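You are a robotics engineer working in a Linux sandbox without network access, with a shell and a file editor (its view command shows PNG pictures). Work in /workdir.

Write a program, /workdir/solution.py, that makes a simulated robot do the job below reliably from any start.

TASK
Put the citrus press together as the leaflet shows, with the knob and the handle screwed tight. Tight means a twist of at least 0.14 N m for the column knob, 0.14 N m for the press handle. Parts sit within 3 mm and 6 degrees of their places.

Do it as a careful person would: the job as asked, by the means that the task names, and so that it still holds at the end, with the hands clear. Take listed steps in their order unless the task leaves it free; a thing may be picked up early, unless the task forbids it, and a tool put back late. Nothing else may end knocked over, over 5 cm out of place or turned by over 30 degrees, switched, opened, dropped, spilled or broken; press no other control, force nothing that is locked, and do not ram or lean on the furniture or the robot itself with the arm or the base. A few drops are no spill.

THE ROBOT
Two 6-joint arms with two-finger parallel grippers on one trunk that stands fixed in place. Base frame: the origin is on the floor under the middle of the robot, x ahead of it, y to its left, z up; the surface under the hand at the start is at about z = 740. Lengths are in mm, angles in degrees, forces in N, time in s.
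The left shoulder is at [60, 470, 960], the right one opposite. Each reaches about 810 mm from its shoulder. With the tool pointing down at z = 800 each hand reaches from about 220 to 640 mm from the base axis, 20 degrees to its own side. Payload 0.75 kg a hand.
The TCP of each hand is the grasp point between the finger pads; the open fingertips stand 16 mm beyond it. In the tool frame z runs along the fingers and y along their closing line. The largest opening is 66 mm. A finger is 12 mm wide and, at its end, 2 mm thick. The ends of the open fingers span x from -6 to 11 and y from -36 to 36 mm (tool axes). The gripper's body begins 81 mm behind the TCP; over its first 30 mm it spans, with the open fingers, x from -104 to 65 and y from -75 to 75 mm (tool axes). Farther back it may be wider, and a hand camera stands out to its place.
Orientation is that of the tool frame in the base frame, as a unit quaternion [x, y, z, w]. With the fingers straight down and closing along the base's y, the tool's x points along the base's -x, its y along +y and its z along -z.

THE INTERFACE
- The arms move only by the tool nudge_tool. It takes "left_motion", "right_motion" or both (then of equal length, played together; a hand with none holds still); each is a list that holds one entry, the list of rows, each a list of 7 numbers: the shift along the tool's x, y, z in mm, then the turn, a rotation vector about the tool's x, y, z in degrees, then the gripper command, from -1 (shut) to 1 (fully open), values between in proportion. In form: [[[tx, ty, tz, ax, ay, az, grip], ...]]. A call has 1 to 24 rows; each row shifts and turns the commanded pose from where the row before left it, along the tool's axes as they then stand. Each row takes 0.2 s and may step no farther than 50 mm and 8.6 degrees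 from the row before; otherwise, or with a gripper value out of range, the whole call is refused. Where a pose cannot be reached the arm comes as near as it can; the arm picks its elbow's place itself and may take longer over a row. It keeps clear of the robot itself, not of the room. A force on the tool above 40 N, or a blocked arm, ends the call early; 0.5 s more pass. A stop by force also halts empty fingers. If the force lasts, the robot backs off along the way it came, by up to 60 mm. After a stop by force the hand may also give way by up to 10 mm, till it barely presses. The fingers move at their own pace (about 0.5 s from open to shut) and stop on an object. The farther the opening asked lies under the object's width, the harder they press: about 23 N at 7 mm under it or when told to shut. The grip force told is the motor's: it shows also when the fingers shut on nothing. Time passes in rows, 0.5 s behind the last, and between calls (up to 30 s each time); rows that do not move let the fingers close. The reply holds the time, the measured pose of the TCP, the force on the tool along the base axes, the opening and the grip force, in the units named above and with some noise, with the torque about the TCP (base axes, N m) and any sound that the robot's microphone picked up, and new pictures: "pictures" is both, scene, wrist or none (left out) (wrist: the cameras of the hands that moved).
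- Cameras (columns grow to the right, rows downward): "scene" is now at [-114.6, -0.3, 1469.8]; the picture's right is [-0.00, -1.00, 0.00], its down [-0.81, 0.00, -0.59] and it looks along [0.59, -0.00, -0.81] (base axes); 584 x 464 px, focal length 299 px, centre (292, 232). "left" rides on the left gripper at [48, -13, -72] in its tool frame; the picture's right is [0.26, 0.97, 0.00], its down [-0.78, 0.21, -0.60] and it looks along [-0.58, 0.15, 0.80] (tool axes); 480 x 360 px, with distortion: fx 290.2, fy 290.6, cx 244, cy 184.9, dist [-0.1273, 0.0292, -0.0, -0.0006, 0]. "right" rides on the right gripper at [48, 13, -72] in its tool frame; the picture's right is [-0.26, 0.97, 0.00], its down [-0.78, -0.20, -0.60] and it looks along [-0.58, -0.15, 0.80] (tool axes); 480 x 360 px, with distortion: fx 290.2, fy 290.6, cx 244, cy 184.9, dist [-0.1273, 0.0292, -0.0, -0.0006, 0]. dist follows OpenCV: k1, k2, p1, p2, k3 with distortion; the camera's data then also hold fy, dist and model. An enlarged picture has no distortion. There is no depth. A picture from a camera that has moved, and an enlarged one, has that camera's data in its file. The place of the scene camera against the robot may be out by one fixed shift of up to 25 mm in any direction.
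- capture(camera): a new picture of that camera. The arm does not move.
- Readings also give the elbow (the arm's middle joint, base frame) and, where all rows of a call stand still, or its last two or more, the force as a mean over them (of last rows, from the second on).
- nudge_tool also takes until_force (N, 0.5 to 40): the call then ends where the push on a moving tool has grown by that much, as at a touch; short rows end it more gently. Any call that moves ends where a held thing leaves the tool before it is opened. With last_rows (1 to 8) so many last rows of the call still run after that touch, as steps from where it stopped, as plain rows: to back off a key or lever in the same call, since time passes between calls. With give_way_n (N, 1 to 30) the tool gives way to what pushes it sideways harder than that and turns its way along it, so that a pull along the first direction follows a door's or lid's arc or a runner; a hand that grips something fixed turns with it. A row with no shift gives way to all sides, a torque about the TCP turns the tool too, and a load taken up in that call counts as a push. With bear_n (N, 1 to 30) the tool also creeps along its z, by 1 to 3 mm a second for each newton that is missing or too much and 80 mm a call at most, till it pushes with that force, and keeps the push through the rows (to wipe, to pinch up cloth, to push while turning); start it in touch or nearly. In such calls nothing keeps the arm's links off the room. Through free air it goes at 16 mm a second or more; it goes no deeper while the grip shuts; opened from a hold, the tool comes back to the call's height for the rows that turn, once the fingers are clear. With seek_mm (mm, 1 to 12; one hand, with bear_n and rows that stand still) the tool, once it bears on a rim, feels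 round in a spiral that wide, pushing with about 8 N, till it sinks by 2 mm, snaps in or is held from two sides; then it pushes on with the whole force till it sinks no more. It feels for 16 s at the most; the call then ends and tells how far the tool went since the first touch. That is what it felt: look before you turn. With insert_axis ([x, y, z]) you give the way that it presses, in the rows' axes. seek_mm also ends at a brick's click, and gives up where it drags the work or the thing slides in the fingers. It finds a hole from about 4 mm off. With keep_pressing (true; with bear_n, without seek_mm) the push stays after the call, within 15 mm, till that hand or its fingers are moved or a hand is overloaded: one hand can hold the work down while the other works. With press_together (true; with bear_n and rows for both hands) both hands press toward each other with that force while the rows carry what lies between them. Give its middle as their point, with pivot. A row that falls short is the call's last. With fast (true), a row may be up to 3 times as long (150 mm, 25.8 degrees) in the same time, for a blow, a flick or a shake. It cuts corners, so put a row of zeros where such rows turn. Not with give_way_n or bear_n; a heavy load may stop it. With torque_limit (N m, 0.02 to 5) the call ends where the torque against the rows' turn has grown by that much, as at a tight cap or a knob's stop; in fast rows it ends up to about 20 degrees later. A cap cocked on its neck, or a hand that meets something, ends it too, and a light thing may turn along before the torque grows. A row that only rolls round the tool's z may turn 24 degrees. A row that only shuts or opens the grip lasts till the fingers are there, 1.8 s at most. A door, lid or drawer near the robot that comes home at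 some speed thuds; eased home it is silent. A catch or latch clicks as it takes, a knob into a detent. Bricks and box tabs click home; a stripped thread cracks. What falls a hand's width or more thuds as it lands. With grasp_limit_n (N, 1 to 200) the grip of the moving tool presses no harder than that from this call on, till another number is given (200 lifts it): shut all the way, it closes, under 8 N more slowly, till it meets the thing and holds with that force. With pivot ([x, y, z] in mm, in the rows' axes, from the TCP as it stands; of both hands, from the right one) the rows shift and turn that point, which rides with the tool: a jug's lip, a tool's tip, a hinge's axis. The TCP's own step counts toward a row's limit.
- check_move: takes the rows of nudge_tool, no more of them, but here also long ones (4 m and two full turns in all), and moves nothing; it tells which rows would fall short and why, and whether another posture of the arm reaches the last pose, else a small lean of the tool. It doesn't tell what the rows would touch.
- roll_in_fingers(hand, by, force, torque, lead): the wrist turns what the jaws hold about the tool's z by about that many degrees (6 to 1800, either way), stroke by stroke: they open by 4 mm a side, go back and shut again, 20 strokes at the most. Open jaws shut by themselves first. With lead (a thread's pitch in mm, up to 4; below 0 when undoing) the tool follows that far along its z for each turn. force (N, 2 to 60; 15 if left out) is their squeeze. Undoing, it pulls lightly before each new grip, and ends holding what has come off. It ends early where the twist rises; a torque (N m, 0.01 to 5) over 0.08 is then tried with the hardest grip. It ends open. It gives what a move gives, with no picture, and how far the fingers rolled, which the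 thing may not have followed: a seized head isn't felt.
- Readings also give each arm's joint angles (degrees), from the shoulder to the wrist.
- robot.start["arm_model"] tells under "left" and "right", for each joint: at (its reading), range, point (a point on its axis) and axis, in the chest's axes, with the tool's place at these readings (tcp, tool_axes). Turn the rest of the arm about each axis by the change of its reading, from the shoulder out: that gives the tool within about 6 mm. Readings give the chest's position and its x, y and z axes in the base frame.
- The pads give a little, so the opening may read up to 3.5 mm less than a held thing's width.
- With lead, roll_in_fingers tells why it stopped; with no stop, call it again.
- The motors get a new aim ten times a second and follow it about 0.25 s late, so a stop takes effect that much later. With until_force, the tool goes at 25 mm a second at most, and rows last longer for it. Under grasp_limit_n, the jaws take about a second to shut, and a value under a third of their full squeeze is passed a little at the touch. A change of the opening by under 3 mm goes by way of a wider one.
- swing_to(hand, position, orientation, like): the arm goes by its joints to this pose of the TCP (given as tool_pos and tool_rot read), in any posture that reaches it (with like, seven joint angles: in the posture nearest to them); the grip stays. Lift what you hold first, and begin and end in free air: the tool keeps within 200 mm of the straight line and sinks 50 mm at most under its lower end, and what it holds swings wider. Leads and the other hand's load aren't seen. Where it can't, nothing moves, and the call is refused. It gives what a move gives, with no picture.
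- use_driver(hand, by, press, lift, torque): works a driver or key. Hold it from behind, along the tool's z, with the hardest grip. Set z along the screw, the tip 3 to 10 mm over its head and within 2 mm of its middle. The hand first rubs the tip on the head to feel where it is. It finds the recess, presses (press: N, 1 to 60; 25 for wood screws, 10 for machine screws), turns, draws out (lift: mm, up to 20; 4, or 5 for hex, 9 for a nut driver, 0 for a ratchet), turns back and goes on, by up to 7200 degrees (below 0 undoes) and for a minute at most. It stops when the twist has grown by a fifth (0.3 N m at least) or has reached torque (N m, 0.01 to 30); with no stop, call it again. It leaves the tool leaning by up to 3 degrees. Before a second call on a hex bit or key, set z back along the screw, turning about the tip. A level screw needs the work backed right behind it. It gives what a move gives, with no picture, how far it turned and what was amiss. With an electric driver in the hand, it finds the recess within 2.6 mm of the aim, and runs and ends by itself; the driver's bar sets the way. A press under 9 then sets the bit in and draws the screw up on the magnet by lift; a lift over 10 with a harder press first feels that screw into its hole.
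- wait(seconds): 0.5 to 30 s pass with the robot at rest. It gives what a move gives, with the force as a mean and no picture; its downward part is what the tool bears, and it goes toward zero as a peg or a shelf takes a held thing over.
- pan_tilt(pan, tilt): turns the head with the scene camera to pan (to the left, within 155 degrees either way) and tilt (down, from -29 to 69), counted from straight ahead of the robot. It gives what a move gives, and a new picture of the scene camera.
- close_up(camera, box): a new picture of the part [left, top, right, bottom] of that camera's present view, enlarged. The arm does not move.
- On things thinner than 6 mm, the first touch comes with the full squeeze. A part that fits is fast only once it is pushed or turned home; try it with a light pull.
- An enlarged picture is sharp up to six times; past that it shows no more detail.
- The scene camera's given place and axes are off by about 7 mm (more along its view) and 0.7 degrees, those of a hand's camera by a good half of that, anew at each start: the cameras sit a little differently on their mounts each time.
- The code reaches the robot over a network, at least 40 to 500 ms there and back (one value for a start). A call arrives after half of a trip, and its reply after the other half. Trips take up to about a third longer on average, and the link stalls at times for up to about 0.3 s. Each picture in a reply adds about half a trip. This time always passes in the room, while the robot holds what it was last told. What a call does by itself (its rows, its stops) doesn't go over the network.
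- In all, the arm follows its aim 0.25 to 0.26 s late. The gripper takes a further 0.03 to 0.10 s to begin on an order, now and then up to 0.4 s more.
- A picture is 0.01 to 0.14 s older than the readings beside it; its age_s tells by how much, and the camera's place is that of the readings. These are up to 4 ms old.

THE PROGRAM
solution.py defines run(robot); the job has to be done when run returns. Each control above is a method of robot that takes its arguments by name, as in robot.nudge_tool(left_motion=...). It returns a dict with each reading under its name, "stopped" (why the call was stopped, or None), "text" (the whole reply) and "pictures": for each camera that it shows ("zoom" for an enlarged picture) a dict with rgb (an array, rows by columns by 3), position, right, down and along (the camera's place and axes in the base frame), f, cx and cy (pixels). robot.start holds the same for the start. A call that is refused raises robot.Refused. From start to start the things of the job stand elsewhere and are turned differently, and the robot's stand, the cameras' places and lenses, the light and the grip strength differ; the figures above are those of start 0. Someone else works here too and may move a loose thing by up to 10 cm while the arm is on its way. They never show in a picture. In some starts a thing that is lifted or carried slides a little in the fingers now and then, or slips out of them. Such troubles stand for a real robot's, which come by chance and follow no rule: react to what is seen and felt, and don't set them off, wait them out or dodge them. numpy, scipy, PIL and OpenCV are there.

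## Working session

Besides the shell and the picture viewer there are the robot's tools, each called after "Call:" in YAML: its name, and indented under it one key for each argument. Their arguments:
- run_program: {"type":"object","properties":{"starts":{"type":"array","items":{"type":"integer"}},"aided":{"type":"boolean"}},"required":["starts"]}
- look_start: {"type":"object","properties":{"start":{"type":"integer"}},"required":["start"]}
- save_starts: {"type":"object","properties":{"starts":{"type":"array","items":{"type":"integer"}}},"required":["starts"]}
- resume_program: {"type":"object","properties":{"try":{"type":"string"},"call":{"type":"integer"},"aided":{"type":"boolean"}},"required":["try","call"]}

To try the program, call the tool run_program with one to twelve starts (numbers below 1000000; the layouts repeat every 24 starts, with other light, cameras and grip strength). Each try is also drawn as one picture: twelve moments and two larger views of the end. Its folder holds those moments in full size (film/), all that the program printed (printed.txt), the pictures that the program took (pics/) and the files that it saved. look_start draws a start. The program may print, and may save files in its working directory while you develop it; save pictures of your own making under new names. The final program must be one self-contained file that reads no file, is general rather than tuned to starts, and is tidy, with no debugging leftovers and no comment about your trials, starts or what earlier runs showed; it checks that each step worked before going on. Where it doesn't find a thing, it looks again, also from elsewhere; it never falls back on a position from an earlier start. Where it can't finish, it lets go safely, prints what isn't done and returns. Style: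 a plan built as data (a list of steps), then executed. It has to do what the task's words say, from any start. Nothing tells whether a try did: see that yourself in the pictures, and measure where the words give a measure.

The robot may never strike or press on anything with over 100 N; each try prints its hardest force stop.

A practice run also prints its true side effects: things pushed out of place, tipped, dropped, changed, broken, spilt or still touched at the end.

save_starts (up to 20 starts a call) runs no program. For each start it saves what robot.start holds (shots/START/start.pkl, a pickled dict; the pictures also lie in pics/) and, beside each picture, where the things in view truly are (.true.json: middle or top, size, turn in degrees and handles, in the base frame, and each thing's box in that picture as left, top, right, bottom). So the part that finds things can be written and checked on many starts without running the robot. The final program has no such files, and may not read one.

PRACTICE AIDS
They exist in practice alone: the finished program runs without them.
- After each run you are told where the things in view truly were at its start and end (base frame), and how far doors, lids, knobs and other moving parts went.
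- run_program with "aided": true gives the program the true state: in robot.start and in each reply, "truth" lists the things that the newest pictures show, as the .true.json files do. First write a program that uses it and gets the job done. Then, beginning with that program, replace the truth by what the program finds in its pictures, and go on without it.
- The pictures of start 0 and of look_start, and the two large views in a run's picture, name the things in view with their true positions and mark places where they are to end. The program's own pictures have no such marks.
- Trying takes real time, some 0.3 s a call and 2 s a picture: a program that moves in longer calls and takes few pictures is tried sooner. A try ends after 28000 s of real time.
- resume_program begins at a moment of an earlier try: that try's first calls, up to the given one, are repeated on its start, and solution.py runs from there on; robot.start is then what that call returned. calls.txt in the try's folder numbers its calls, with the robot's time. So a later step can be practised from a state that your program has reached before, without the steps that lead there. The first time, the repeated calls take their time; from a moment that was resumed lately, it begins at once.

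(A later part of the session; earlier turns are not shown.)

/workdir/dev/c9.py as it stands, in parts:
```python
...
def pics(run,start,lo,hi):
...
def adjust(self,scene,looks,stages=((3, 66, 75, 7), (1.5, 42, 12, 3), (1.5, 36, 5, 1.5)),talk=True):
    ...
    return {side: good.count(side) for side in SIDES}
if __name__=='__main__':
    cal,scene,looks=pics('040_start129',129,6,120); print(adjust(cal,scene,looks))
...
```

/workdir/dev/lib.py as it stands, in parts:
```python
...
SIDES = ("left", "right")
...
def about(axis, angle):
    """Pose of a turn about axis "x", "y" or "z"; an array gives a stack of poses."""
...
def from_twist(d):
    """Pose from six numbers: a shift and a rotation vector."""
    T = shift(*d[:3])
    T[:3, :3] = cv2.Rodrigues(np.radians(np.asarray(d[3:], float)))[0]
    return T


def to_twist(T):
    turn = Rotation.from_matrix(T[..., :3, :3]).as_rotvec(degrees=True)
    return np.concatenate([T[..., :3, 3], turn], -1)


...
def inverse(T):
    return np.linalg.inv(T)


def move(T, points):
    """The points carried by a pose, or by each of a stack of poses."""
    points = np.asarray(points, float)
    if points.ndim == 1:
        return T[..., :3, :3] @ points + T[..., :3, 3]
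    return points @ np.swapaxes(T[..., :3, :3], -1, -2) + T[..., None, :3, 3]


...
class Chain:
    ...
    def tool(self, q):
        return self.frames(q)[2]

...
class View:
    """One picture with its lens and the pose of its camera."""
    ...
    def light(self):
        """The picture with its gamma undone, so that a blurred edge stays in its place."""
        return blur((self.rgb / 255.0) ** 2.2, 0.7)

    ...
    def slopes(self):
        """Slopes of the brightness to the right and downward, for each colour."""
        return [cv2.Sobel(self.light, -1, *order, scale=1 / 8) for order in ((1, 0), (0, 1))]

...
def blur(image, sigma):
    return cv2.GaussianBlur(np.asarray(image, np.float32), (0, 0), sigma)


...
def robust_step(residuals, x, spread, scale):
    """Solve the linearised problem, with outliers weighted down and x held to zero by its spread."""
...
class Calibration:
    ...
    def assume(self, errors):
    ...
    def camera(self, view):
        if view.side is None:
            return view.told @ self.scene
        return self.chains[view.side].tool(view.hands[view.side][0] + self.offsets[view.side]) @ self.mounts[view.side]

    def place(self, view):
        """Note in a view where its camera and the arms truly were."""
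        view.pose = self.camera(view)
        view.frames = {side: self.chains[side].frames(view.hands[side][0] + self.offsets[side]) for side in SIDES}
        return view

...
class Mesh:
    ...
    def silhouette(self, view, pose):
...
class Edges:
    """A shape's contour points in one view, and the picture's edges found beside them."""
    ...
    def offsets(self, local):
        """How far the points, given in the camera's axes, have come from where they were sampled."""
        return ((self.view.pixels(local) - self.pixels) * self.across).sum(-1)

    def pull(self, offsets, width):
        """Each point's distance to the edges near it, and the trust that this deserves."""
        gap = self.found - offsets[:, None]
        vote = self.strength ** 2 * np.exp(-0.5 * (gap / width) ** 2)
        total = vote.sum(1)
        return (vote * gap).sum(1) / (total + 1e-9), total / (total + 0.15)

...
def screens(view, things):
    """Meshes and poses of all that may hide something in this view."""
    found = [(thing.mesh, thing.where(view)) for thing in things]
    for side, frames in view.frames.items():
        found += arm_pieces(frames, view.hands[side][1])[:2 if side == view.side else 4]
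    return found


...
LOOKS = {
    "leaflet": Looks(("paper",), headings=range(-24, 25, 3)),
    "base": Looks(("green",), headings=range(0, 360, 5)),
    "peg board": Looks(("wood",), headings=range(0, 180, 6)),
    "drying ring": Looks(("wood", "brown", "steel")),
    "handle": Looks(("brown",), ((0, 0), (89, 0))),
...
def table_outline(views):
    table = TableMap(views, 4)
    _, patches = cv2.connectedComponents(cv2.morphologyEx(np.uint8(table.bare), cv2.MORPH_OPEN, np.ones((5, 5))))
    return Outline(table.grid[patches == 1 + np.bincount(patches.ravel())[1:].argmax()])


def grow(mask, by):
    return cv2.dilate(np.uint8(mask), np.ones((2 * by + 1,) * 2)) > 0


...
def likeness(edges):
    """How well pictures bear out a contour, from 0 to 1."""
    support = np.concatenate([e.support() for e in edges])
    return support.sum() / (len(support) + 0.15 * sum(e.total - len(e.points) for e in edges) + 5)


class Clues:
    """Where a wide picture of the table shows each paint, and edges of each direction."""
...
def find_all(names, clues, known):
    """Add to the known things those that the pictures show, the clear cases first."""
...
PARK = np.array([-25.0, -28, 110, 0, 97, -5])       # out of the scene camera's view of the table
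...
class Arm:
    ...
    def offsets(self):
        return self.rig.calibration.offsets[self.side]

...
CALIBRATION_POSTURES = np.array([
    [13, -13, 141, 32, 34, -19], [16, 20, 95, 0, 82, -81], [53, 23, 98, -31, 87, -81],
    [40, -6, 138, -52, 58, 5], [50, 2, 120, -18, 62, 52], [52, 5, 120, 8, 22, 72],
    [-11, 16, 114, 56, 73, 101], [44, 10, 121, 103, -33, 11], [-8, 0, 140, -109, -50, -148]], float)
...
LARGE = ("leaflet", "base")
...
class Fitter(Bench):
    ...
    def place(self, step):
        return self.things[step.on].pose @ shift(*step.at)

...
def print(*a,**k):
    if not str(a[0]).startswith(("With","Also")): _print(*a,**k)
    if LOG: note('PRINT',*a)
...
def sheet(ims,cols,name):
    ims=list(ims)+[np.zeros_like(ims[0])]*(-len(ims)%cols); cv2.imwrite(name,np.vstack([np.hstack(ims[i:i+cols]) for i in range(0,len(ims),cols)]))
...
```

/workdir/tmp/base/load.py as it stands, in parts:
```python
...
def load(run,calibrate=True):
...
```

View /workdir/tmp/r129_all.png

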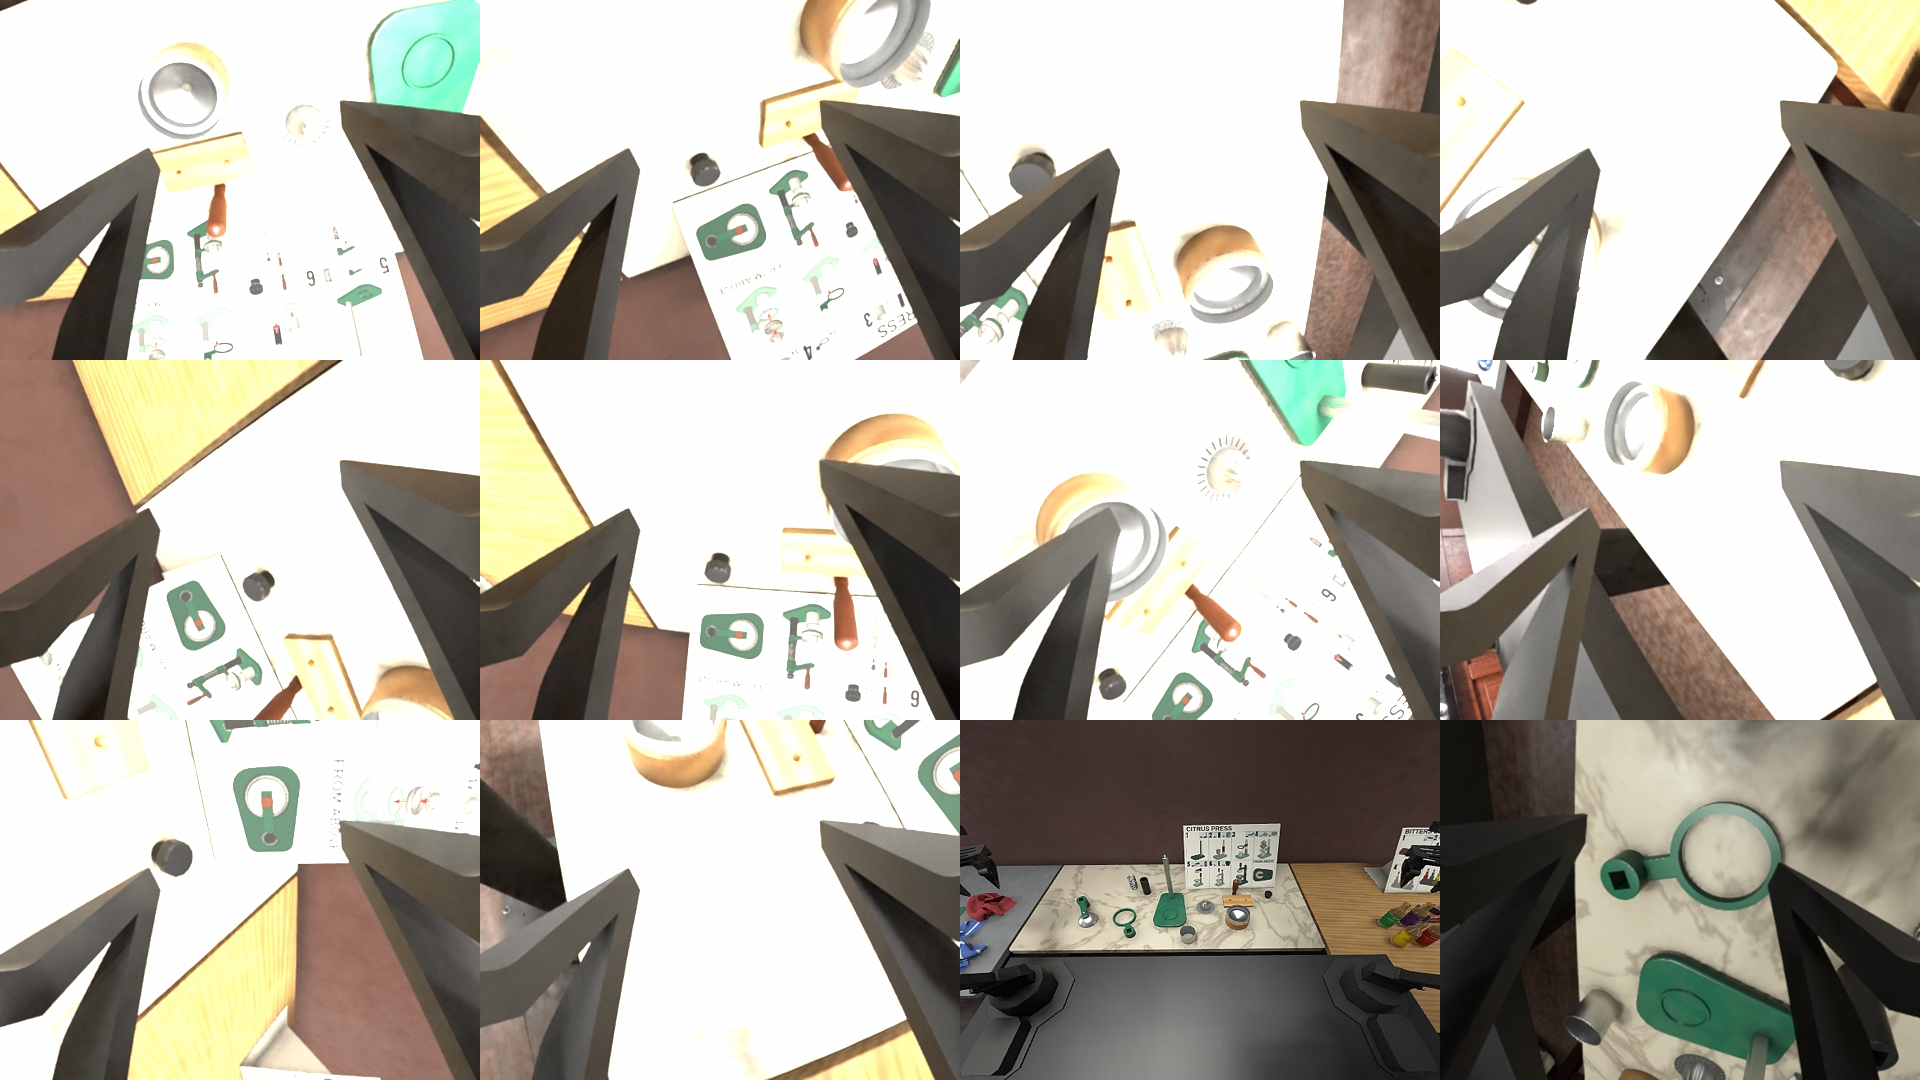

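```bash
cd /workdir && cat src/45_find.py && cat src/35_parts.py | tail -45 && cat dev/load.py mklib.sh build.sh final.sh && sed -n 60,135p src/30_shape.py
```

```text
# ---------------------------------------------------------------- finding things

# Ranges of lightness, red against green and green against blue, all relative to the table's colour.
PAINTS = {
    "green": [((-3, 0.2), (-2, -0.25), (-0.1, 0.4))],
    "black": [((-5, -0.8), (-0.15, 0.15), (-0.25, 0.15))],
    "brown": [((-3, -0.5), (0.28, 1), (0, 0.7))],
    "wood": [((-1.5, 0.3), (0.08, 0.36), (0.17, 0.55))],
    "steel": [((-2, 1), (-0.2, 0.06), (-0.4, -0.035)), ((-2, -0.4), (-0.2, 0.08), (-0.4, 0.08))],
    "paper": [((-5, 1), (-2, 0.08), (-0.4, 0.4))],
}


@dataclass
class Looks:
    """How a thing shows: its paints (main one first), the ways in which it may lie and its headings when upright."""

    paints: tuple
    rests: tuple = ((0, 0),)        # tilt, and toward which of its sides
    headings: range = range(1)


LOOKS = {
    "leaflet": Looks(("paper",), headings=range(-24, 25, 3)),
    "base": Looks(("green",), headings=range(0, 360, 5)),
    "peg board": Looks(("wood",), headings=range(0, 180, 6)),
    "drying ring": Looks(("wood", "brown", "steel")),
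    "handle": Looks(("brown",), ((0, 0), (89, 0))),
    "bracket": Looks(("green",), ((0, 0), (171.6, 0)), range(0, 360, 6)),
    "head": Looks(("green", "steel"), ((0, 0), (128.4, 85), (128.4, -85), (173.6, 180)), range(0, 360, 6)),
    "sleeve": Looks(("black",), ((0, 0), (90, 0)), range(0, 90, 15)),
    "funnel": Looks(("steel",), ((0, 0), (37, 0), (180, 0))),
    "strainer": Looks(("steel",), ((0, 0), (131, 0))),
    "cup": Looks(("steel",), ((0, 0), (87, 0), (180, 0))),
    "spring": Looks(("steel",), ((0, 0), (90, 0)), range(0, 360, 45)),
    "knob": Looks(("black",), ((0, 0), (73, 0), (180, 0))),
}
PLATES = {"peg board": 11.5, "base": 15.5}      # things that others may stand on, and their heights
FUNNEL_IN_RING = shift(z=4.2)


class Outline:
    """The convex outline of some points, seen from above."""

    def __init__(self, points):
        self.sides = ConvexHull(points[:, :2]).equations

    def margin(self, points):
        return -(points[..., :2] @ self.sides[:, :2].T + self.sides[:, 2]).max(-1)

    def spots(self, step, margin=0):
        x, y = np.meshgrid(*[np.arange(*span, step) for span in WORK_AREA])
        spots = np.stack([x.ravel(), y.ravel(), np.full(x.size, TABLE)], -1)
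        return spots[self.margin(spots) > margin]


def table_outline(views):
    table = TableMap(views, 4)
    _, patches = cv2.connectedComponents(cv2.morphologyEx(np.uint8(table.bare), cv2.MORPH_OPEN, np.ones((5, 5))))
    return Outline(table.grid[patches == 1 + np.bincount(patches.ravel())[1:].argmax()])


def grow(mask, by):
    return cv2.dilate(np.uint8(mask), np.ones((2 * by + 1,) * 2)) > 0


def along_sight(pose, mesh, eye, level):
    """The pose slid along the line of sight till the shape stands on a level."""
    toward_eye = eye - move(pose, mesh.middle)
    return shift(*toward_eye / toward_eye[2] * (level - move(pose, mesh.hull)[:, 2].min())) @ pose


def distinct(guesses, mesh, most):
    """The best of some scored poses, no two of them alike."""
    best, body = [], mesh.skin[::len(mesh.skin) // 32]
    for score, pose in sorted(guesses, key=lambda guess: -guess[0]):
        if len(best) < most and all(np.abs(move(pose - kept, body)).mean() > 0.08 * mesh.radius for _, kept in best):
            best.append((score, pose))
    return best


def likeness(edges):
    """How well pictures bear out a contour, from 0 to 1."""
    support = np.concatenate([e.support() for e in edges])
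    return support.sum() / (len(support) + 0.15 * sum(e.total - len(e.points) for e in edges) + 5)


class Clues:
    """Where a wide picture of the table shows each paint, and edges of each direction."""

    WAYS = 8

    def __init__(self, view, table):
        self.view, self.silhouettes = view, {}
        self.scale = np.linalg.norm(view.eye - view.on_level(view.centre, TABLE)) / view.focal[0]
        self.spots = table.spots(3 * self.scale)
        colour, pixels = blur(log_colour(view.rgb), 0.8), view.project(self.spots)
        top = self.pick(colour, pixels[view.inside(pixels)])
        colour -= np.median(top[top.mean(1) >= np.median(top.mean(1))], axis=0)
        traits = np.dstack([colour.mean(-1), chroma(colour)])
        self.paints = {
            name: np.any([((traits > low) & (traits < high)).all(-1) for low, high in np.swapaxes(ranges, 1, 2)], 0)
            for name, ranges in PAINTS.items()}
        slope = np.array([np.linalg.norm(np.cos(way) * view.slopes[0] + np.sin(way) * view.slopes[1], axis=-1)
                          for way in np.pi * np.arange(self.WAYS) / self.WAYS])
        strength = slope ** 2 / (slope ** 2 + (0.07 * view.light.mean(-1) + 0.002) ** 2)
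        strength *= slope > 2.5 * np.roll(slope, self.WAYS // 2, 0)
        self.edges = np.array([blur(cv2.dilate(image, np.ones((3, 3))), 1.2) for image in strength])

    def pick(self, image, pixels, *first):
        column, row = np.moveaxis(np.clip(pixels + 0.5, 0, self.view.size - 1).astype(int), -1, 0)
        return image[(*first, row, column)]

    def paint(self, name):
        return np.any([self.paints[paint] for paint in LOOKS[name].paints], 0)

    def taken(self, name, known):
        """The pixels that the arms and the known things account for, unless the thing sought shows before them."""
        masks = [np.pad(np.zeros(self.view.size[::-1] - 2, bool), 1, constant_values=True)]
        for thing, (mesh, pose) in itertools.zip_longest(known, screens(self.view, known)):
            key = id(mesh), pose.tobytes()
            if key not in self.silhouettes:
                self.silhouettes[key] = grow(mesh.silhouette(self.view, pose), 1)
            masks.append(self.silhouettes[key])
            if thing and thing.name in ("leaflet", *PLATES):
                foreign = self.paints[LOOKS[name].paints[0]] & ~self.paint(thing.name)
                masks[-1] = masks[-1] & ~grow(~grow(~foreign, int(5 / self.scale)), int(9 / self.scale))
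        return np.any(masks, 0)

    def guesses(self, name, rest, known, most=8):
        """The likeliest poses of a thing that lies on the table in a given way, with their scores."""
        view, mesh, taken = self.view, SHAPES[name], self.taken(name, known)
        main = blur(self.paints[LOOKS[name].paints[0]] & ~taken, 0.5 * mesh.radius / self.scale)
        paint, edges = np.where(taken, 0.35, self.paint(name)), np.where(taken, 0.3, self.edges)
        lying = mesh.resting(*rest)
        middles = view.project(self.spots + move(lying, mesh.middle))
        spots = self.spots[view.inside(middles) & (self.pick(main, middles) > 0.05)]
        body = mesh.skin[np.random.default_rng(0).choice(len(mesh.skin), 32)]
        found = []
        for pose in about("z", np.array(LOOKS[name].headings if rest[0] == 0 else range(0, 360, 10))) @ lying:
            pixels = view.project(spots[:, None] + move(pose, body))
            tint = self.pick(paint, pixels).mean(1)
            near, tint, shown = spots[tint > 0.4], tint[tint > 0.4], view.inside(pixels[tint > 0.4]).mean(1)
            tiles = np.round(near / (70 * self.scale)) @ [1, 100, 0]
            for tile in (tiles == number for number in np.unique(tiles)):
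                score = (self.rate(mesh, pose, near[tile], edges) - 0.3) * shown[tile] + np.minimum(tint[tile], 0.8) / 2
                found.append((score.max(), shift(*near[tile][score.argmax()]) @ pose))
        return distinct(found, mesh, most)

    def rate(self, mesh, pose, spots, edges):
        """How well edges bear out a shape in a pose, when that is shifted to each of some neighbouring spots."""
        view, placed = self.view, shift(*spots.mean(0)) @ pose
        points, along = mesh.contour(view, inverse(view.pose) @ placed, 120)
        right, down = (view.project(move(placed, points + 0.1 * along)) - view.project(move(placed, points))).T
        ways = np.round(np.arctan2(right, -down) * self.WAYS / np.pi).astype(int) % self.WAYS
        return self.pick(edges, view.project(spots[:, None] + move(pose, points)), ways).sum(1) / (len(points) + 1)

    def strange_edges(self, known):
        """The edges but for those of the known things and the arms."""
        taken = self.taken("base", [])
        for thing in known:
            hiding = screens(self.view, {*known} - {thing})
            pixels = Edges(self.view, self.view.pose, thing.mesh, thing.pose, hiding, 0, 9999).pixels
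            taken[tuple(np.round(pixels).astype(int).T[::-1])] = True
        return np.where(grow(taken, 3), np.minimum(self.edges, 0.3), self.edges)

    def shows(self, thing):
        return self.view.inside(self.view.project(move(thing.pose, thing.mesh.skin[::5])), 4).mean()

    def examine(self, thing, known):
        """Fit a thing that lies still to the picture, and tell how well the picture then bears it out."""
        level = move(thing.pose, thing.mesh.hull)[:, 2].min()
        free = doubt(thing.pose, 4 * self.scale, 0.3, 0.3 if thing.pose[2, 2] > 0.99 else 4, 8)
        edges = fit({thing: free}, [self.view], known, (6, 3, 2), 250)[thing]
        thing.pose = along_sight(thing.pose, thing.mesh, self.view.eye, level)
        tints = self.paint(thing.name)[thing.mesh.silhouette(self.view, thing.pose) & ~self.taken(thing.name, known)]
        return likeness(edges) * self.shows(thing) ** 0.5 * min(1, (tints.sum() + 10) / (0.7 * len(tints) + 25))


def footings(name, pose, eye, known):
    """The poses, on the table or on a plate, that a picture from this eye cannot tell from the given one."""
    mesh, found = SHAPES[name], [pose]
    for plate in known:
        if plate.name in PLATES:
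            outline = Outline(move(plate.pose, plate.mesh.hull))
            if outline.margin(move(pose, mesh.middle)) > 0:
                found = found[1:]
            raised = along_sight(pose, mesh, eye, TABLE + PLATES[plate.name])
            if outline.margin(move(raised, mesh.middle)) > -3:
                found.append(raised)
    return found


def examine(thing, clues, known):
    return max(clues, key=lambda c: c.shows(thing)).examine(thing, known)


def find(name, clues, known):
    """The thing in the pose that best explains one of the pictures."""
    tried = [Thing(name, None)]

    def consider(pose, sources):
        tried.append(Thing(name, pose))
        tried[-1].score = examine(tried[-1], sources, known)

    def sure():
        return max(thing.score for thing in tried) > 0.7

    for ring in known:
        if (name, ring.name) == ("funnel", "drying ring"):
            consider(ring.pose @ FUNNEL_IN_RING, clues)
    for rest in LOOKS[name].rests:
        guesses = [] if sure() else [(score, pose, c) for c in clues for score, pose in c.guesses(name, rest, known)]
        for rank, (_, guess, source) in enumerate(sorted(guesses, key=lambda guess: -guess[0])[:8]):
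            if rank > 3 and sure():
                break
            for pose in footings(name, guess, source.view.eye, known):
                consider(pose, [c for c in clues if np.allclose(c.view.eye, source.view.eye, atol=1)])
    return max(tried, key=lambda thing: thing.score)


def find_askew(name, start, clues, known):
    """The thing in the pose that best explains two pictures, when it has fallen from a point onto whatever is below."""
    mesh, first, views = SHAPES[name], clues[0], [c.view for c in clues]
    edges = [c.strange_edges(known) for c in clues]
    height = min(start[2] - TABLE, 300)
    spots = np.mgrid[-100:101:4, -100:101:4, 20:height + 40:40].reshape(3, -1).T + [*start[:2], TABLE]
    tint = first.pick(blur(first.paint(name), 0.3 * mesh.radius / first.scale), first.view.project(spots))
    spots = spots[tint >= min(0.15, tint.max())]
    steepest, spins = (45, range(0, 360, 12)) if len(LOOKS[name].headings) > 9 else (180, [0])
    guesses = []
    for tilt, spin in itertools.product(range(0, steepest + 1, 15), spins):
        for way in np.linspace(0, 360, int(23 * np.sin(np.radians(tilt))) + 1, endpoint=False):
            turn = about("z", way) @ about("y", tilt) @ about("z", spin - way) @ shift(*-mesh.middle)
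            for spot in spots[first.rate(mesh, turn, spots, edges[0]).argsort()[-2:]]:
                sight = spot + np.arange(-54, 55, 3)[:, None] * unit(spot - first.view.eye)
                score = sum(c.rate(mesh, turn, sight, e) for c, e in zip(clues, edges))
                guesses.append((score.max(), shift(*sight[score.argmax()]) @ turn))
    found = []
    for _, pose in distinct(guesses, mesh, 16):
        thing = Thing(name, pose)
        contours = fit({thing: doubt(pose, 5, 5, 10, 10)}, views, known, (12, 6, 3, 2))[thing]
        thing.score = likeness(contours)
        found.append((sum((e.support() - 0.3).sum() for e in contours) * (1 + 0.1 * thing.pose[2, 2]), thing))
    return max(found, key=lambda pair: pair[0])[1]


def find_all(names, clues, known):
    """Add to the known things those that the pictures show, the clear cases first."""
    for enough in (0.52, 0.38):
        for name in names:
            if name not in known:
                thing = find(name, clues, list(known.values()))
                if thing.score > enough:
                    known[name] = thing


    "funnel": [lathe([(5, 0), (6, 0), (6, 9.6), (37, 23.8), (38.6, 35.8), (46, 35.8), (46, 52), (45.6, 52),
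                      (45.6, 36.2), (38.1, 36.2), (36.5, 24), (5, 10), (5, 0)])],
    "strainer": [lathe([(0, 0), (41.7, 0), (41.7, 1), (24.2, 1), (23.2, 12), (19.3, 23), (12.8, 34), (5.4, 40.8),
                        (0, 43)])],
    "spring": [coil(16.1, 1.6, [(0, 1.7), (1, 3.5), (8.5, 70), (9.5, 73.4)])],
    "head": [*hub(21, 44), box((17, 107.8), (-11, 11), (30.5, 43.6)), stud(43.6, 85),
             lathe([(0, 0), (40, 0), (37.5, 10), (31.7, 19), (22.4, 27), (12, 31.5), (0, 33)], SPAN)],
    "knob": [lathe([(0, 10), (4.6, 10), (4.6, 0), (11.8, 0), (11.8, 13.8), (16.5, 15.8), (16.5, 26.5), (15, 28.7),
                    (0, 28.7)])],
    "handle": [lathe([(0, 0), (8.8, 0), (9.1, 12), (7.6, 20.5), (12.3, 40.5), (13.4, 85), (13, 90), (11.3, 93.6),
                      (7.5, 96.5), (0, 98)])],
    "drying ring": [tube(40.4, 49, (0, 40))],
    "peg board": [box((-64.5, 64.5), (-35, 35), (0, 11.5)), rod(3.4, (11.5, 20), -35), rod(3.4, (11.5, 20), 35)],
}.items()}
SHAPES["leaflet"] = Mesh([move(about("y", 29), solid) for solid in (
    box((0, 2), (-210, 210), (0, 302)),
    *[box((-0.1, 1), (y, y + 100), (z, z + 132.5)) for y in np.arange(-201, 101, 100.6) for z in (7, 140)])], 7)


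def finger(sign):
    """One finger of two struts; y counts from the face of its tip."""
    sections = [((-22, -18), (20, 24), (7, 27), -63), ((-27.3, -18), (21, 28.5), (6.5, 27), -57),
                ((-26, -16), (15, 27), (5.8, 26.5), -50), ((-20.5, -11.5), (9.5, 18.5), (4.5, 24), -38),
                ((-7.6, 2), (2, 12), (1.3, 8), -4.5), ((-1.5, 3.5), (3.5, 8.5), (-0.5, 1.5), 15)]
    struts = [loft(*[(*xs[k], *sorted(sign * np.array(y)), z) for *xs, y, z in sections]) for k in (0, 1)]
    return Mesh([*struts, box((-20, 20), sorted((7 * sign, 27 * sign)), (-79, -60))], 5)


FINGERS = {sign: finger(sign) for sign in (1, -1)}
PALM = Mesh([box((-19, 19), (-75, 75), (-100, -79)), box((-32, 32), (-60, 60), (-104, -100)),
             box((-40, 13), (-19, 19), (-137, -88)), box((-66, -40), (-13, 13), (-137, -118)),
             loft((-102, -96, -24, 24, -96), (-111, -61, -24, 24, -114), (-115, -63, -24, 24, -122),
                  (-80, -70, -24, 24, -142)),
             box((19, 65), (-26, 26), (-97, -73)),
             lathe([(0, -235), (38, -215), (38, -137), (0, -137)], sides=12)], 12)
FOREARM = Mesh([move(about("y", 90), lathe([(0, -30), (40, -20), (40, 40), (24, 60), (24, 160), (38, 190),
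                                            (38, 300), (0, 300)], sides=10))], 18)


def arm_pieces(frames, gap):
    """Meshes and poses of an arm's fingers, palm and forearm."""
    elbow, _, tool = frames
    return [*[(FINGERS[sign], tool @ shift(y=sign * gap / 2)) for sign in (1, -1)], (PALM, tool), (FOREARM, elbow)]


import pickle,sys,time,os,glob
sys.path.insert(0,'/workdir/dev'); sys.path.insert(0,'/workdir')
from lib import *
from tools_mont import montage
np.set_printoptions(precision=2,suppress=True,linewidth=170)
class Fake:
    def __init__(s,start): s.start=start
def getlog(run):
    f=(glob.glob(f'/workdir/runs/{run}/log.*') or glob.glob(f'/workdir/runs/{run}*/log.*'))[0]; h=open(f,'rb')
    if f.endswith('pkl'): return pickle.load(h)
    out=[]
    while h.peek(1): out.append(pickle.load(h))
    return out
def load(run,calibrate=True):
    LOG=getlog(run); run=os.path.basename(glob.glob(f'/workdir/runs/{run}*')[0])
    rig=Rig(Fake(LOG[0][2])); cal=rig.calibration
    scene=[];looks=[];truth={}
    for i,(n,k,r) in enumerate(LOG):
        if 'left_tool_pos' in r:
            for a in rig.arms.values(): a.read(r)
        for t in r.get('truth',[]): truth.setdefault(t['name'],t)
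        if n=='start': continue
        for cam,p in r.get('pictures',{}).items():
            v=View(p); v.index=i; v.kind=cam
            if cam=='zoom': cam=k['camera']
            if cam!='scene': looks.append(v)
            elif v.kind=='zoom': scene.append(v)
            rig.placed(v,cam)
    f=f'/workdir/runs/{run}/cal.npy'
    if calibrate and os.path.exists(f): cal.assume(np.load(f))
    elif calibrate:
        t=time.time(); g=cal.adjust(scene[:3],looks[:50] if run.startswith('004') else looks[:12 if run<'008' else 16]); np.save(f,cal.errors); print(run,g,round(time.time()-t,1),'s')
    for v in scene+looks: cal.place(v)
    return cal,scene,looks,truth
def trace(run,side):
    """per call: commanded joints per row and reading after"""
    LOG=getlog(run); rig=Rig(Fake(LOG[0][2])); a=rig.arms[side]; aim=a.reading; out=[]
    for i,(n,k,r) in enumerate(LOG):
        aims=None
        if n=='swing_to' and k['hand']==side: aim=np.array(k['like'])[JOINTS]; aims=[aim]
        if n=='nudge_tool' and side+'_motion' in k:
            aims=[]
            for row in k[side+'_motion'][0]: aim=a.told_chain.solve(a.told_chain.tool(aim)@from_twist(row[:6]),aim); aims.append(aim)
        if 'left_tool_pos' in r: a.read(r); out.append((i,n,r['t'],aims,aim,a.reading,r))
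    return out
def gam(v,g=.7): return (255*(v.rgb[...,::-1]/255.)**g).astype(np.uint8)
#!/bin/bash
# refreshes dev/lib.py only
cd /workdir; cat src/*.py dev/devtools.py > dev/lib.py
#!/bin/bash
# usage: build.sh [experiment file]   -> solution.py ; always refreshes dev/lib.py
cd /workdir; cat src/*.py dev/devtools.py > dev/lib.py
if [ -n "$1" ]; then cat dev/lib.py "$1" > solution.py; else cat src/*.py > solution.py; fi
#!/bin/bash
# the tidy program: the sources without their notes
cd /workdir; cat src/*.py | grep -Ev '^ *note(_[a-z]+)?\(' | sed -E 's/^( *)_ = self\.guide/\1self.guide/' > solution.py
grep -n "note" solution.py; awk 'length>120{print FILENAME": "FNR" long"}' solution.py; python3 -m py_compile solution.py; python3 dev/lint.py solution.py; wc solution.py
            normal = unit(np.cross(c - a, d - b))
            faces += [np.stack(corners, -2).reshape(-1, 3, 3) for corners in ((a, b, c), (a, c, d))]
            for pair, beside in (((a[1:], b[1:]), (normal[:-1], normal[1:])),
                                 ((a, d), (normal, np.roll(normal, 1, 1)))):
                ends.append(np.stack(pair, -2).reshape(-1, 2, 3))
                normals.append(np.stack(beside, -2).reshape(-1, 2, 3))
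        faces = np.concatenate(faces)
        normal = np.cross(faces[:, 1] - faces[:, 0], faces[:, 2] - faces[:, 0])
        real = np.linalg.norm(normal, axis=1) > 1e-6
        self.faces, self.face_normals = faces[real], normal[real]
        ends, normals = np.concatenate(ends), np.concatenate(normals)
        real = normals.any(-1).all(-1)
        self.ends, self.normals = ends[real], normals[real]
        self.sharp = (self.normals[:, 0] * self.normals[:, 1]).sum(1) < np.cos(np.radians(38))
        corners = self.faces.reshape(-1, 3)
        self.middle = (corners.min(0) + corners.max(0)) / 2
        self.radius = np.linalg.norm(corners - self.middle, axis=1).max()
        self.hull = corners[ConvexHull(corners).vertices]

    @cached_property
    def skin(self):
        """Points spread over the surface and along its edges."""
        rng = np.random.default_rng(0)
        area = np.linalg.norm(self.face_normals, axis=1) / 2
        count = int(6 * area.sum() / self.spacing ** 2)
        spread = np.einsum("nk,nkj->nj", rng.dirichlet([0.7] * 3, count),
                           rng.choice(self.faces, count, p=area / area.sum()))
        points = np.concatenate([self.faces.reshape(-1, 3), spread])
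        return points[np.unique(np.round(points / self.spacing), axis=0, return_index=True)[1]]

    def resting(self, tilt=0, way=0):
        """The pose in which it lies on the level z = 0, tipped toward one side, with its middle over the origin."""
        pose = about("y", tilt) @ about("z", -way) @ shift(*-self.middle)
        return shift(z=-move(pose, self.hull)[:, 2].min()) @ pose

    def hides(self, eye, points, slack=1.0):
        """Which points lie behind the mesh, seen from the eye (all in the mesh's axes)."""
        rays = points - eye
        length = np.linalg.norm(rays, axis=1)
        hidden = np.zeros(len(points), bool)
        near = np.linalg.norm(np.cross(rays, self.middle - eye), axis=1) < self.radius * length
        front = ((eye - self.faces[:, 0]) * self.face_normals).sum(1) > 1e-3
        if near.any() and front.any():
            basis = np.linalg.inv(np.swapaxes(self.faces[front] - eye, 1, 2)).astype(np.float32)
            a, b, c = (basis[:, k] @ rays[near].T.astype(np.float32) for k in range(3))
            behind = a + b + c > 1 + slack / length[near]
            hidden[near] = (behind & (np.minimum(np.minimum(a, b), c) > 0)).any(0)
        return hidden

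    def contour(self, view, seen, count):
        """Points on the outline and the sharp edges, with their directions; seen is the pose in the camera's axes."""
        eye = inverse(seen)[:3, 3]
        facing = np.einsum("nkj,nj->nk", self.normals, eye - self.ends[:, 0]) > 0
        index = np.flatnonzero((facing[:, 0] != facing[:, 1]) | (self.sharp & facing.all(1)))
        ends = move(seen, self.ends[index])
        pixels = view.pixels(ends)
        length = np.linalg.norm(pixels[:, 1] - pixels[:, 0], axis=1) * (ends[..., 2] > 10).all(1)
        length *= (pixels.max(1) > 0).all(1) & (pixels.min(1) < view.size).all(1)
        run = np.concatenate([[0], np.cumsum(length)])
        marks = np.arange(1, run[-1], max(2.5, run[-1] / count))
        k = np.searchsorted(run, marks) - 1
        index, part = index[k], ((marks - run[k]) / length[k])[:, None]
        along = self.ends[index, 1] - self.ends[index, 0]
        points = self.ends[index, 0] + part * along
        shown = ~self.hides(eye, points + 0.05 * self.normals[index].sum(1))
        return points[shown], unit(along[shown])

    def silhouette(self, view, pose):
        local = move(inverse(view.pose) @ pose, self.faces)
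        front = ((move(inverse(pose), view.eye) - self.faces[:, 0]) * self.face_normals).sum(1) > 0
        mask = np.zeros(view.size[::-1], np.uint8)
        for face in np.round(view.pixels(local[front & (local[..., 2] > 10).all(1)]) * 8).astype(np.int32):
            cv2.fillConvexPoly(mask, face, 1, shift=3)
        return mask > 0
```

```bash
cd /workdir && nproc && ./mklib.sh && ls shots | tr '\n' ' ' && cat > dev/c10.py <<'E'
from c9 import *
def ways_of(view, WAYS=8):
    slope = np.array([np.linalg.norm(np.cos(way) * view.slopes[0] + np.sin(way) * view.slopes[1], axis=-1)
                      for way in np.pi * np.arange(WAYS) / WAYS])
    strength = slope ** 2 / (slope ** 2 + (0.07 * view.light.mean(-1) + 0.002) ** 2)
    strength *= slope > 2.5 * np.roll(slope, WAYS // 2, 0)
    return np.array([blur(cv2.dilate(image, np.ones((3, 3))), 1.2) for image in strength])

def coarse(view, found):
    pixels, across = (np.concatenate([getattr(e, key) for e in found]) for key in ("pixels", "across"))
    edges = ways_of(view)
    for mesh, pose in screens(view, []):
        edges[:, grow(mesh.silhouette(view, pose), 10)] = 0.2
    edges = np.pad(edges, ((0, 0), (100, 100), (100, 100)), constant_values=0.2)
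    ways = np.round(np.arctan2(*across.T[::-1]) * 8 / np.pi).astype(int) % 8
    best = []
    for turn in about("z", np.arange(-8, 8.1, 1.5))[:, :2, :2]:
        column, row = np.round((pixels - view.centre) @ turn.T + view.centre + 50).astype(int).T
        score = sliding_window_view(edges, (101, 101), (1, 2))[ways, row, column, ::2, ::2].mean(0)
        best.append((score.max(), turn, 2 * np.array(np.unravel_index(score.argmax(), score.shape)[::-1]) - 50))
    score, turn, offset = max(best, key=lambda b: b[0])
    print('   coarse', view.n, len(pixels), round(float(score), 2), np.degrees(np.arcsin(turn[1, 0])).round(1), offset)
    return [(((e.pixels - view.centre) @ turn.T + view.centre + offset - e.pixels) * e.across).sum(1) for e in found]

def align(self, side, looks, things, talk=True):
    own = 6 + 17 * SIDES.index(side) + np.arange(17)
    spread = np.concatenate([self.SPREAD[own], np.tile([1, 1, 0.3, 0.3, 0.3, 1], len(things))])
    x = np.zeros(len(spread))
    def apply(x):
        errors = self.errors.copy(); errors[own] = x[:17]; self.assume(errors)
        return [thing.pose @ from_twist(d) for thing, d in zip(things, x[17:].reshape(-1, 6))]
    for reach in (0, 0, 12, 8, 5, 3, 2):
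        poses = apply(x); marks = []; likes=[]
        for view in map(self.place, looks):
            found = [Edges(view, view.pose, thing.mesh, pose, screens(view, {*things} - {thing}), reach, 150) for thing, pose in zip(things, poses)]
            if not sum(len(e.points) for e in found): continue
            if reach: pulls = [e.pull(np.zeros(len(e.points)), 0.5 * reach) for e in found]
            else: pulls = [(gap, np.ones(len(gap))) for gap in coarse(view, found)]
            marks.append((view, found, pulls)); likes.append(likeness(found))
        def residuals(x):
            poses = apply(x); out = []
            for view, found, pulls in marks:
                back = inverse(self.camera(view))
                out += [(e.offsets(move(back @ pose, e.points)) - gap) * trust for e, pose, (gap, trust) in zip(found, poses, pulls) if len(gap)]
            return 0.3*np.concatenate(out)
        for _ in range(1 + (reach == 0)): x = robust_step(residuals, x, spread, 0.3*(0.3 * reach or 3))
        if talk: print(reach, x[:17], np.array(likes))
    if talk: print({t.name: d for t,d in zip(things,x[17:].reshape(-1,6))})
    apply(x)
    for view in looks: self.place(view)
    return likes

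def wash(view, gain):
    view.rgb = (255*np.clip((view.rgb/255.)**2.2*gain,0,1)**(1/2.2)).astype(np.uint8)

def trial(run,start,gain=None,side='right'):
    cal,scene,looks=pics(run,start,5,122); scene=scene[:3]
    wide=[f for f in sorted(glob.glob(f'/workdir/runs/{run}/pics/*scene.png'))][2]
    p=json.load(open(wide[:-3]+'json')); p['rgb']=cv2.imread(wide)[...,::-1].copy(); wide=View(p); wide.hands={s:(PARK,66) for s in SIDES}
    looks=[v for s in SIDES for v in [v for v in looks if v.side==s][:9]]
    ref=None
    if gain:
        ref=copy.deepcopy(cal); print(ref.adjust(scene,looks))
        for v in looks:
            if v.side==side: wash(v,gain*0.5/np.percentile((v.rgb/255.)**2.2,70))
    print(cal.adjust(scene,looks)); cal.place(wide)
    t=time.time(); table=table_outline(scene); things={}
    find_all(LARGE,[Clues(wide,table)],things); find_all(LOOKS,[Clues(v,table) for v in scene],things)
    print({k:round(t.score,2) for k,t in things.items()},time.time()-t)
    mine=[v for v in looks if v.side==side]; t=time.time()
    likes=align(cal,side,mine,list(things.values())); print('time',time.time()-t)
    ims=[]
    for v in mine:
        im=v.rgb[...,::-1].copy()
        for th in things.values():
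            for px in Edges(v,v.pose,th.mesh,th.pose,screens(v,{*things.values()}-{th}),0,300).pixels: cv2.circle(im,tuple(np.round(px).astype(int)),0,(255,0,255),-1)
        ims.append(im)
    sheet(ims,3,f'/workdir/tmp/al{start}.png')
    if ref:
        for s in SIDES:
            d=np.array([to_twist(inverse(ref.chains[s].tool(q+ref.offsets[s]))@cal.chains[s].tool(q+cal.offsets[s])) for q in CALIBRATION_POSTURES])
            print('RESULT',start,s,np.linalg.norm(d[:,:3],axis=1),np.linalg.norm(d[:,3:],axis=1).max(), np.array(likes))
if __name__=='__main__':
    s=int(sys.argv[1]); trial(f'040_start{s}',s,float(sys.argv[2]) if len(sys.argv)>2 else None, *sys.argv[3:])
E
cd dev && timeout 200 python3 c10.py 129
```

```text
2
0 1 10 11 12 129 13 14 15 16 17 18 19 2 20 21 22 23 3 4 5 6 7 8 9 {'left': 9, 'right': 0}
{'leaflet': np.float64(0.62), 'base': np.float64(0.73), 'peg board': np.float64(0.71), 'drying ring': np.float64(0.6), 'handle': np.float64(0.8), 'bracket': np.float64(0.83), 'head': np.float64(0.73), 'sleeve': np.float64(0.75), 'funnel': np.float64(0.77), 'strainer': np.float64(0.85), 'cup': np.float64(0.77), 'spring': np.float64(0.61), 'knob': np.float64(0.77)} 8.902711868286133
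   coarse 72 540 0.67 4.0 [ -4 -12]
   coarse 77 605 0.59 4.0 [6 0]
   coarse 82 225 0.6 4.0 [ 6 -6]
   coarse 87 345 0.74 2.5 [-10 -16]
   coarse 92 299 0.58 2.5 [-16  -6]
   coarse 97 673 0.46 2.5 [-14   4]
   coarse 102 536 0.62 1.0 [-16  -2]
   coarse 109 236 0.61 2.5 [-10 -16]
   coarse 117 319 0.61 4.0 [14 10]
0 [ 0.9   0.26  0.23 -0.47 -2.42 -1.58  1.82  1.48  0.44  0.21 -0.38 -0.36 -0.28 -2.27  2.86 -0.27  0.04] [0.11 0.19 0.09 0.05 0.07 0.05 0.09 0.06 0.02]
   coarse 72 519 0.65 -0.5 [0 0]
   coarse 77 586 0.6 -0.5 [-2  0]
   coarse 82 192 0.54 -0.5 [ 0 -2]
   coarse 87 383 0.71 -0.5 [0 0]
   coarse 92 335 0.58 -0.5 [0 0]
   coarse 97 695 0.52 -0.5 [0 0]
   coarse 102 493 0.62 -0.5 [ 2 -2]
   coarse 109 215 0.64 1.0 [-2  2]
   coarse 117 294 0.72 1.0 [-2  0]
0 [ 0.84  0.49  0.03 -0.57 -2.38 -1.41  1.13  1.47  1.54  0.23 -0.25 -0.25 -2.37 -3.43  3.65  0.02  0.05] [0.33 0.29 0.22 0.4  0.28 0.26 0.2  0.41 0.3 ]
12 [ 0.94  0.15  0.05 -0.58 -2.38 -1.51  1.47  0.33  0.55  0.16 -0.35 -0.33 -3.28 -4.89  2.83 -0.23 -0.06] [0.47 0.36 0.26 0.44 0.32 0.3  0.28 0.45 0.35]
8 [ 0.89  0.11  0.12 -0.56 -2.36 -1.61  1.18  0.29  0.39  0.13 -0.33 -0.31 -4.03 -3.57  0.96 -0.34 -0.35] [0.44 0.37 0.3  0.42 0.39 0.36 0.38 0.41 0.4 ]
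5 [ 0.87  0.22  0.15 -0.55 -2.36 -1.62  0.99  0.31  0.57  0.1  -0.3  -0.29 -4.03 -2.9   0.32 -0.32 -0.52] [0.44 0.38 0.29 0.44 0.4  0.37 0.39 0.42 0.41]
3 [ 0.82  0.18  0.2  -0.55 -2.36 -1.62  0.88  0.39  0.73  0.1  -0.27 -0.27 -4.21 -2.44  0.15 -0.31 -0.53] [0.44 0.4  0.29 0.45 0.4  0.37 0.37 0.45 0.42]
2 [ 0.77  0.08  0.24 -0.55 -2.36 -1.62  0.57  0.52  0.91  0.12 -0.22 -0.23 -4.21 -2.05  0.72 -0.33 -0.43] [0.44 0.41 0.28 0.46 0.42 0.37 0.38 0.46 0.44]
{'leaflet': array([ 0.46, -0.75,  0.04,  0.02, -0.03,  0.14]), 'base': array([-0.02, -0.38, -0.05, -0.02, -0.01, -0.71]), 'peg board': array([-0.39,  0.15, -0.24, -0.07, -0.2 ,  0.11]), 'drying ring': array([ 0.17,  0.03,  0.12, -0.02, -0.16,  0.03]), 'handle': array([-0.87, -0.04, -0.09, -0.12, -0.19, -0.02]), 'bracket': array([ 0.21, -0.04, -0.  , -0.  ,  0.  ,  0.  ]), 'head': array([0., 0., 0., 0., 0., 0.]), 'sleeve': array([-0.11,  0.98,  0.08, -0.08,  0.01, -0.  ]), 'funnel': array([ 0.2 , -0.45, -0.05, -0.3 ,  0.25,  0.05]), 'strainer': array([ 0.79,  0.55,  0.04, -0.06,  0.02,  0.02]), 'cup': array([-0.42,  0.36,  0.12, -0.07, -0.03, -0.01]), 'spring': array([0., 0., 0., 0., 0., 0.]), 'knob': array([ 0.46, -0.41,  0.  , -0.03,  0.07,  0.01])}
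time 4.706502437591553
```

Call:
save_starts:
  starts: [120,121,123,125]

```text
shots/120: start.pkl, pics/000_scene.true.json, pics/000_right.true.json, pics/000_left.true.json
shots/121: start.pkl, pics/000_scene.true.json, pics/000_right.true.json, pics/000_left.true.json
shots/123: start.pkl, pics/000_scene.true.json, pics/000_right.true.json, pics/000_left.true.json
shots/125: start.pkl, pics/000_scene.true.json, pics/000_right.true.json, pics/000_left.true.json
```

View /workdir/tmp/al129.png

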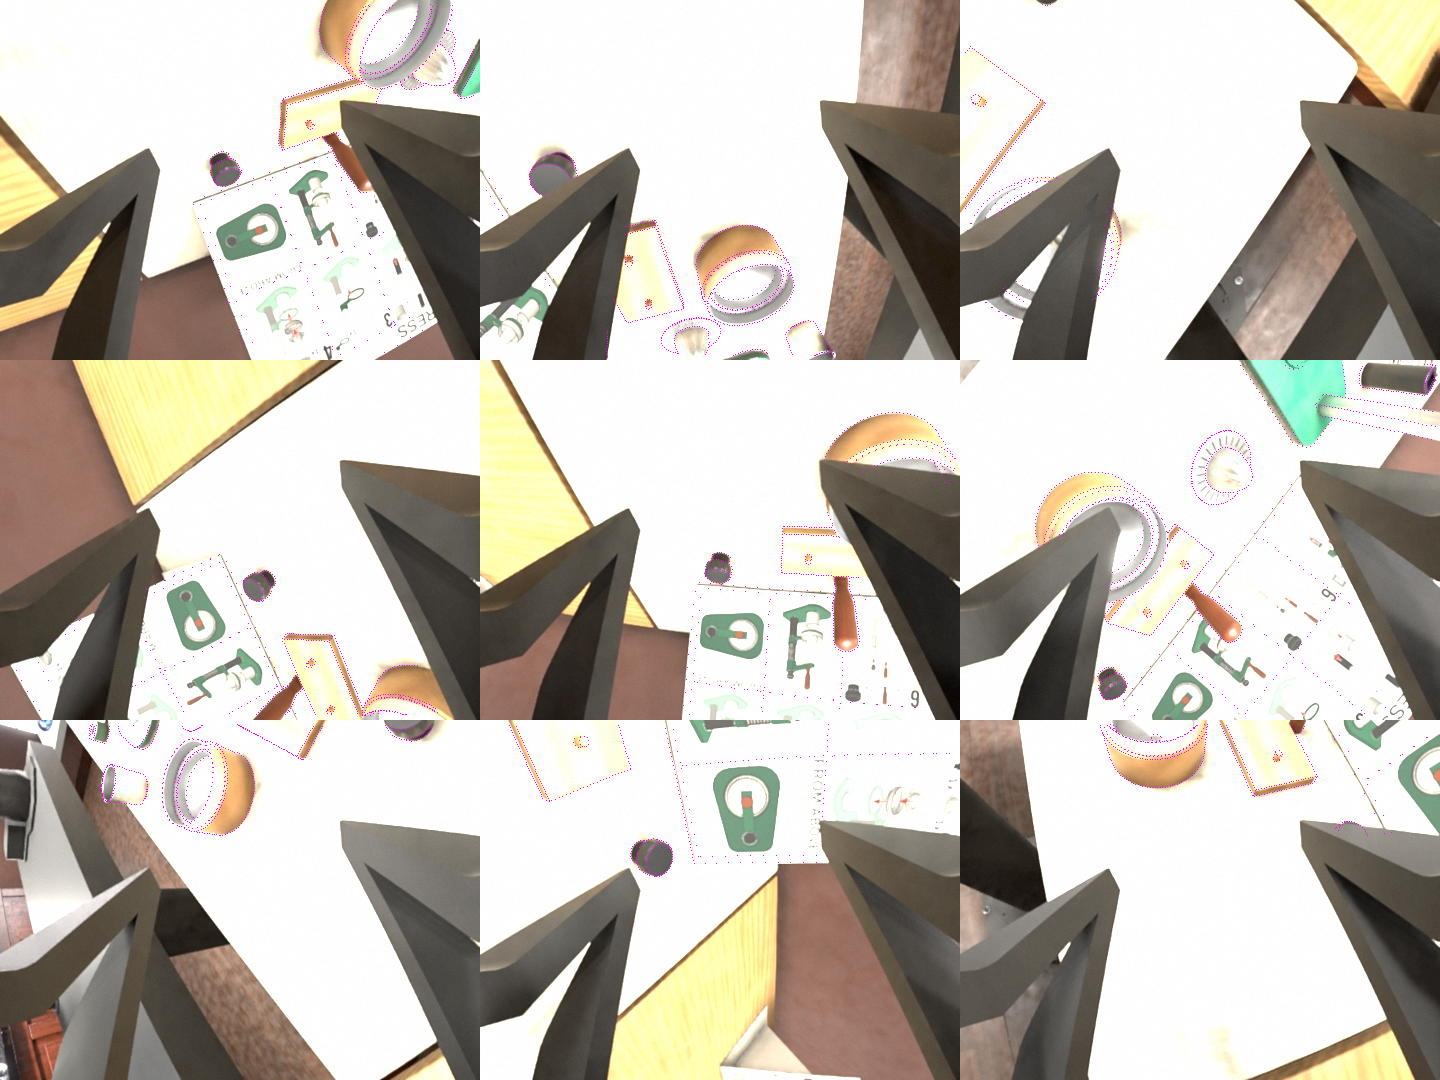

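```bash
cd /workdir/dev && export OMP_NUM_THREADS=1 OPENBLAS_NUM_THREADS=1; (for s in 120 123; do python3 c10.py $s 4 right > ../tmp/al$s.txt 2>&1; done) & (for s in 121 125; do python3 c10.py $s 4 left > ../tmp/al$s.txt 2>&1; done); wait; grep -h -E "RESULT|^\{'left|Error" ../tmp/al12?.txt
```

```text
{'left': 9, 'right': 9}
{'left': 9, 'right': 0}
RESULT 120 left [1.89 2.26 2.83 1.45 2.57 4.08 2.26 3.47 1.91] 0.5898094765597752 [0.57 0.59 0.45 0.55 0.56 0.58 0.58 0.62 0.56]
RESULT 120 right [7.08 7.42 6.5  7.49 6.44 5.49 7.5  6.81 7.37] 0.6567027283695869 [0.57 0.59 0.45 0.55 0.56 0.58 0.58 0.62 0.56]
{'left': 9, 'right': 9}
{'left': 0, 'right': 9}
RESULT 121 left [10.64 11.2   9.55 11.1   9.49  8.16 11.41  9.98 10.91] 0.6063228634599681 [0.57 0.56 0.6  0.6  0.58 0.54 0.59 0.63 0.69]
RESULT 121 right [4.76 5.48 5.3  4.31 4.78 6.32 5.73 6.57 5.26] 0.6867054582921318 [0.57 0.56 0.6  0.6  0.58 0.54 0.59 0.63 0.69]
{'left': 9, 'right': 9}
{'left': 9, 'right': 0}
RESULT 123 left [1.19 1.2  1.54 0.84 1.5  2.25 1.21 1.86 1.12] 0.29348311624254225 [0.57 0.58 0.56 0.54 0.56 0.53 0.44 0.57 0.63]
RESULT 123 right [5.23 5.26 5.05 5.6  5.18 4.62 5.22 4.79 5.33] 0.2775353890643672 [0.57 0.58 0.56 0.54 0.56 0.53 0.44 0.57 0.63]
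{'left': 9, 'right': 9}
{'left': 0, 'right': 9}
RESULT 125 left [9.1  9.46 8.07 9.69 8.07 6.59 9.71 8.41 9.44] 0.6785396224599164 [0.65 0.63 0.69 0.72 0.63 0.67 0.67 0.58 0.67]
RESULT 125 right [2.91 3.63 3.81 2.87 3.31 4.68 3.59 4.78 3.11] 0.6194909524330123 [0.65 0.63 0.69 0.72 0.63 0.67 0.67 0.58 0.67]
```

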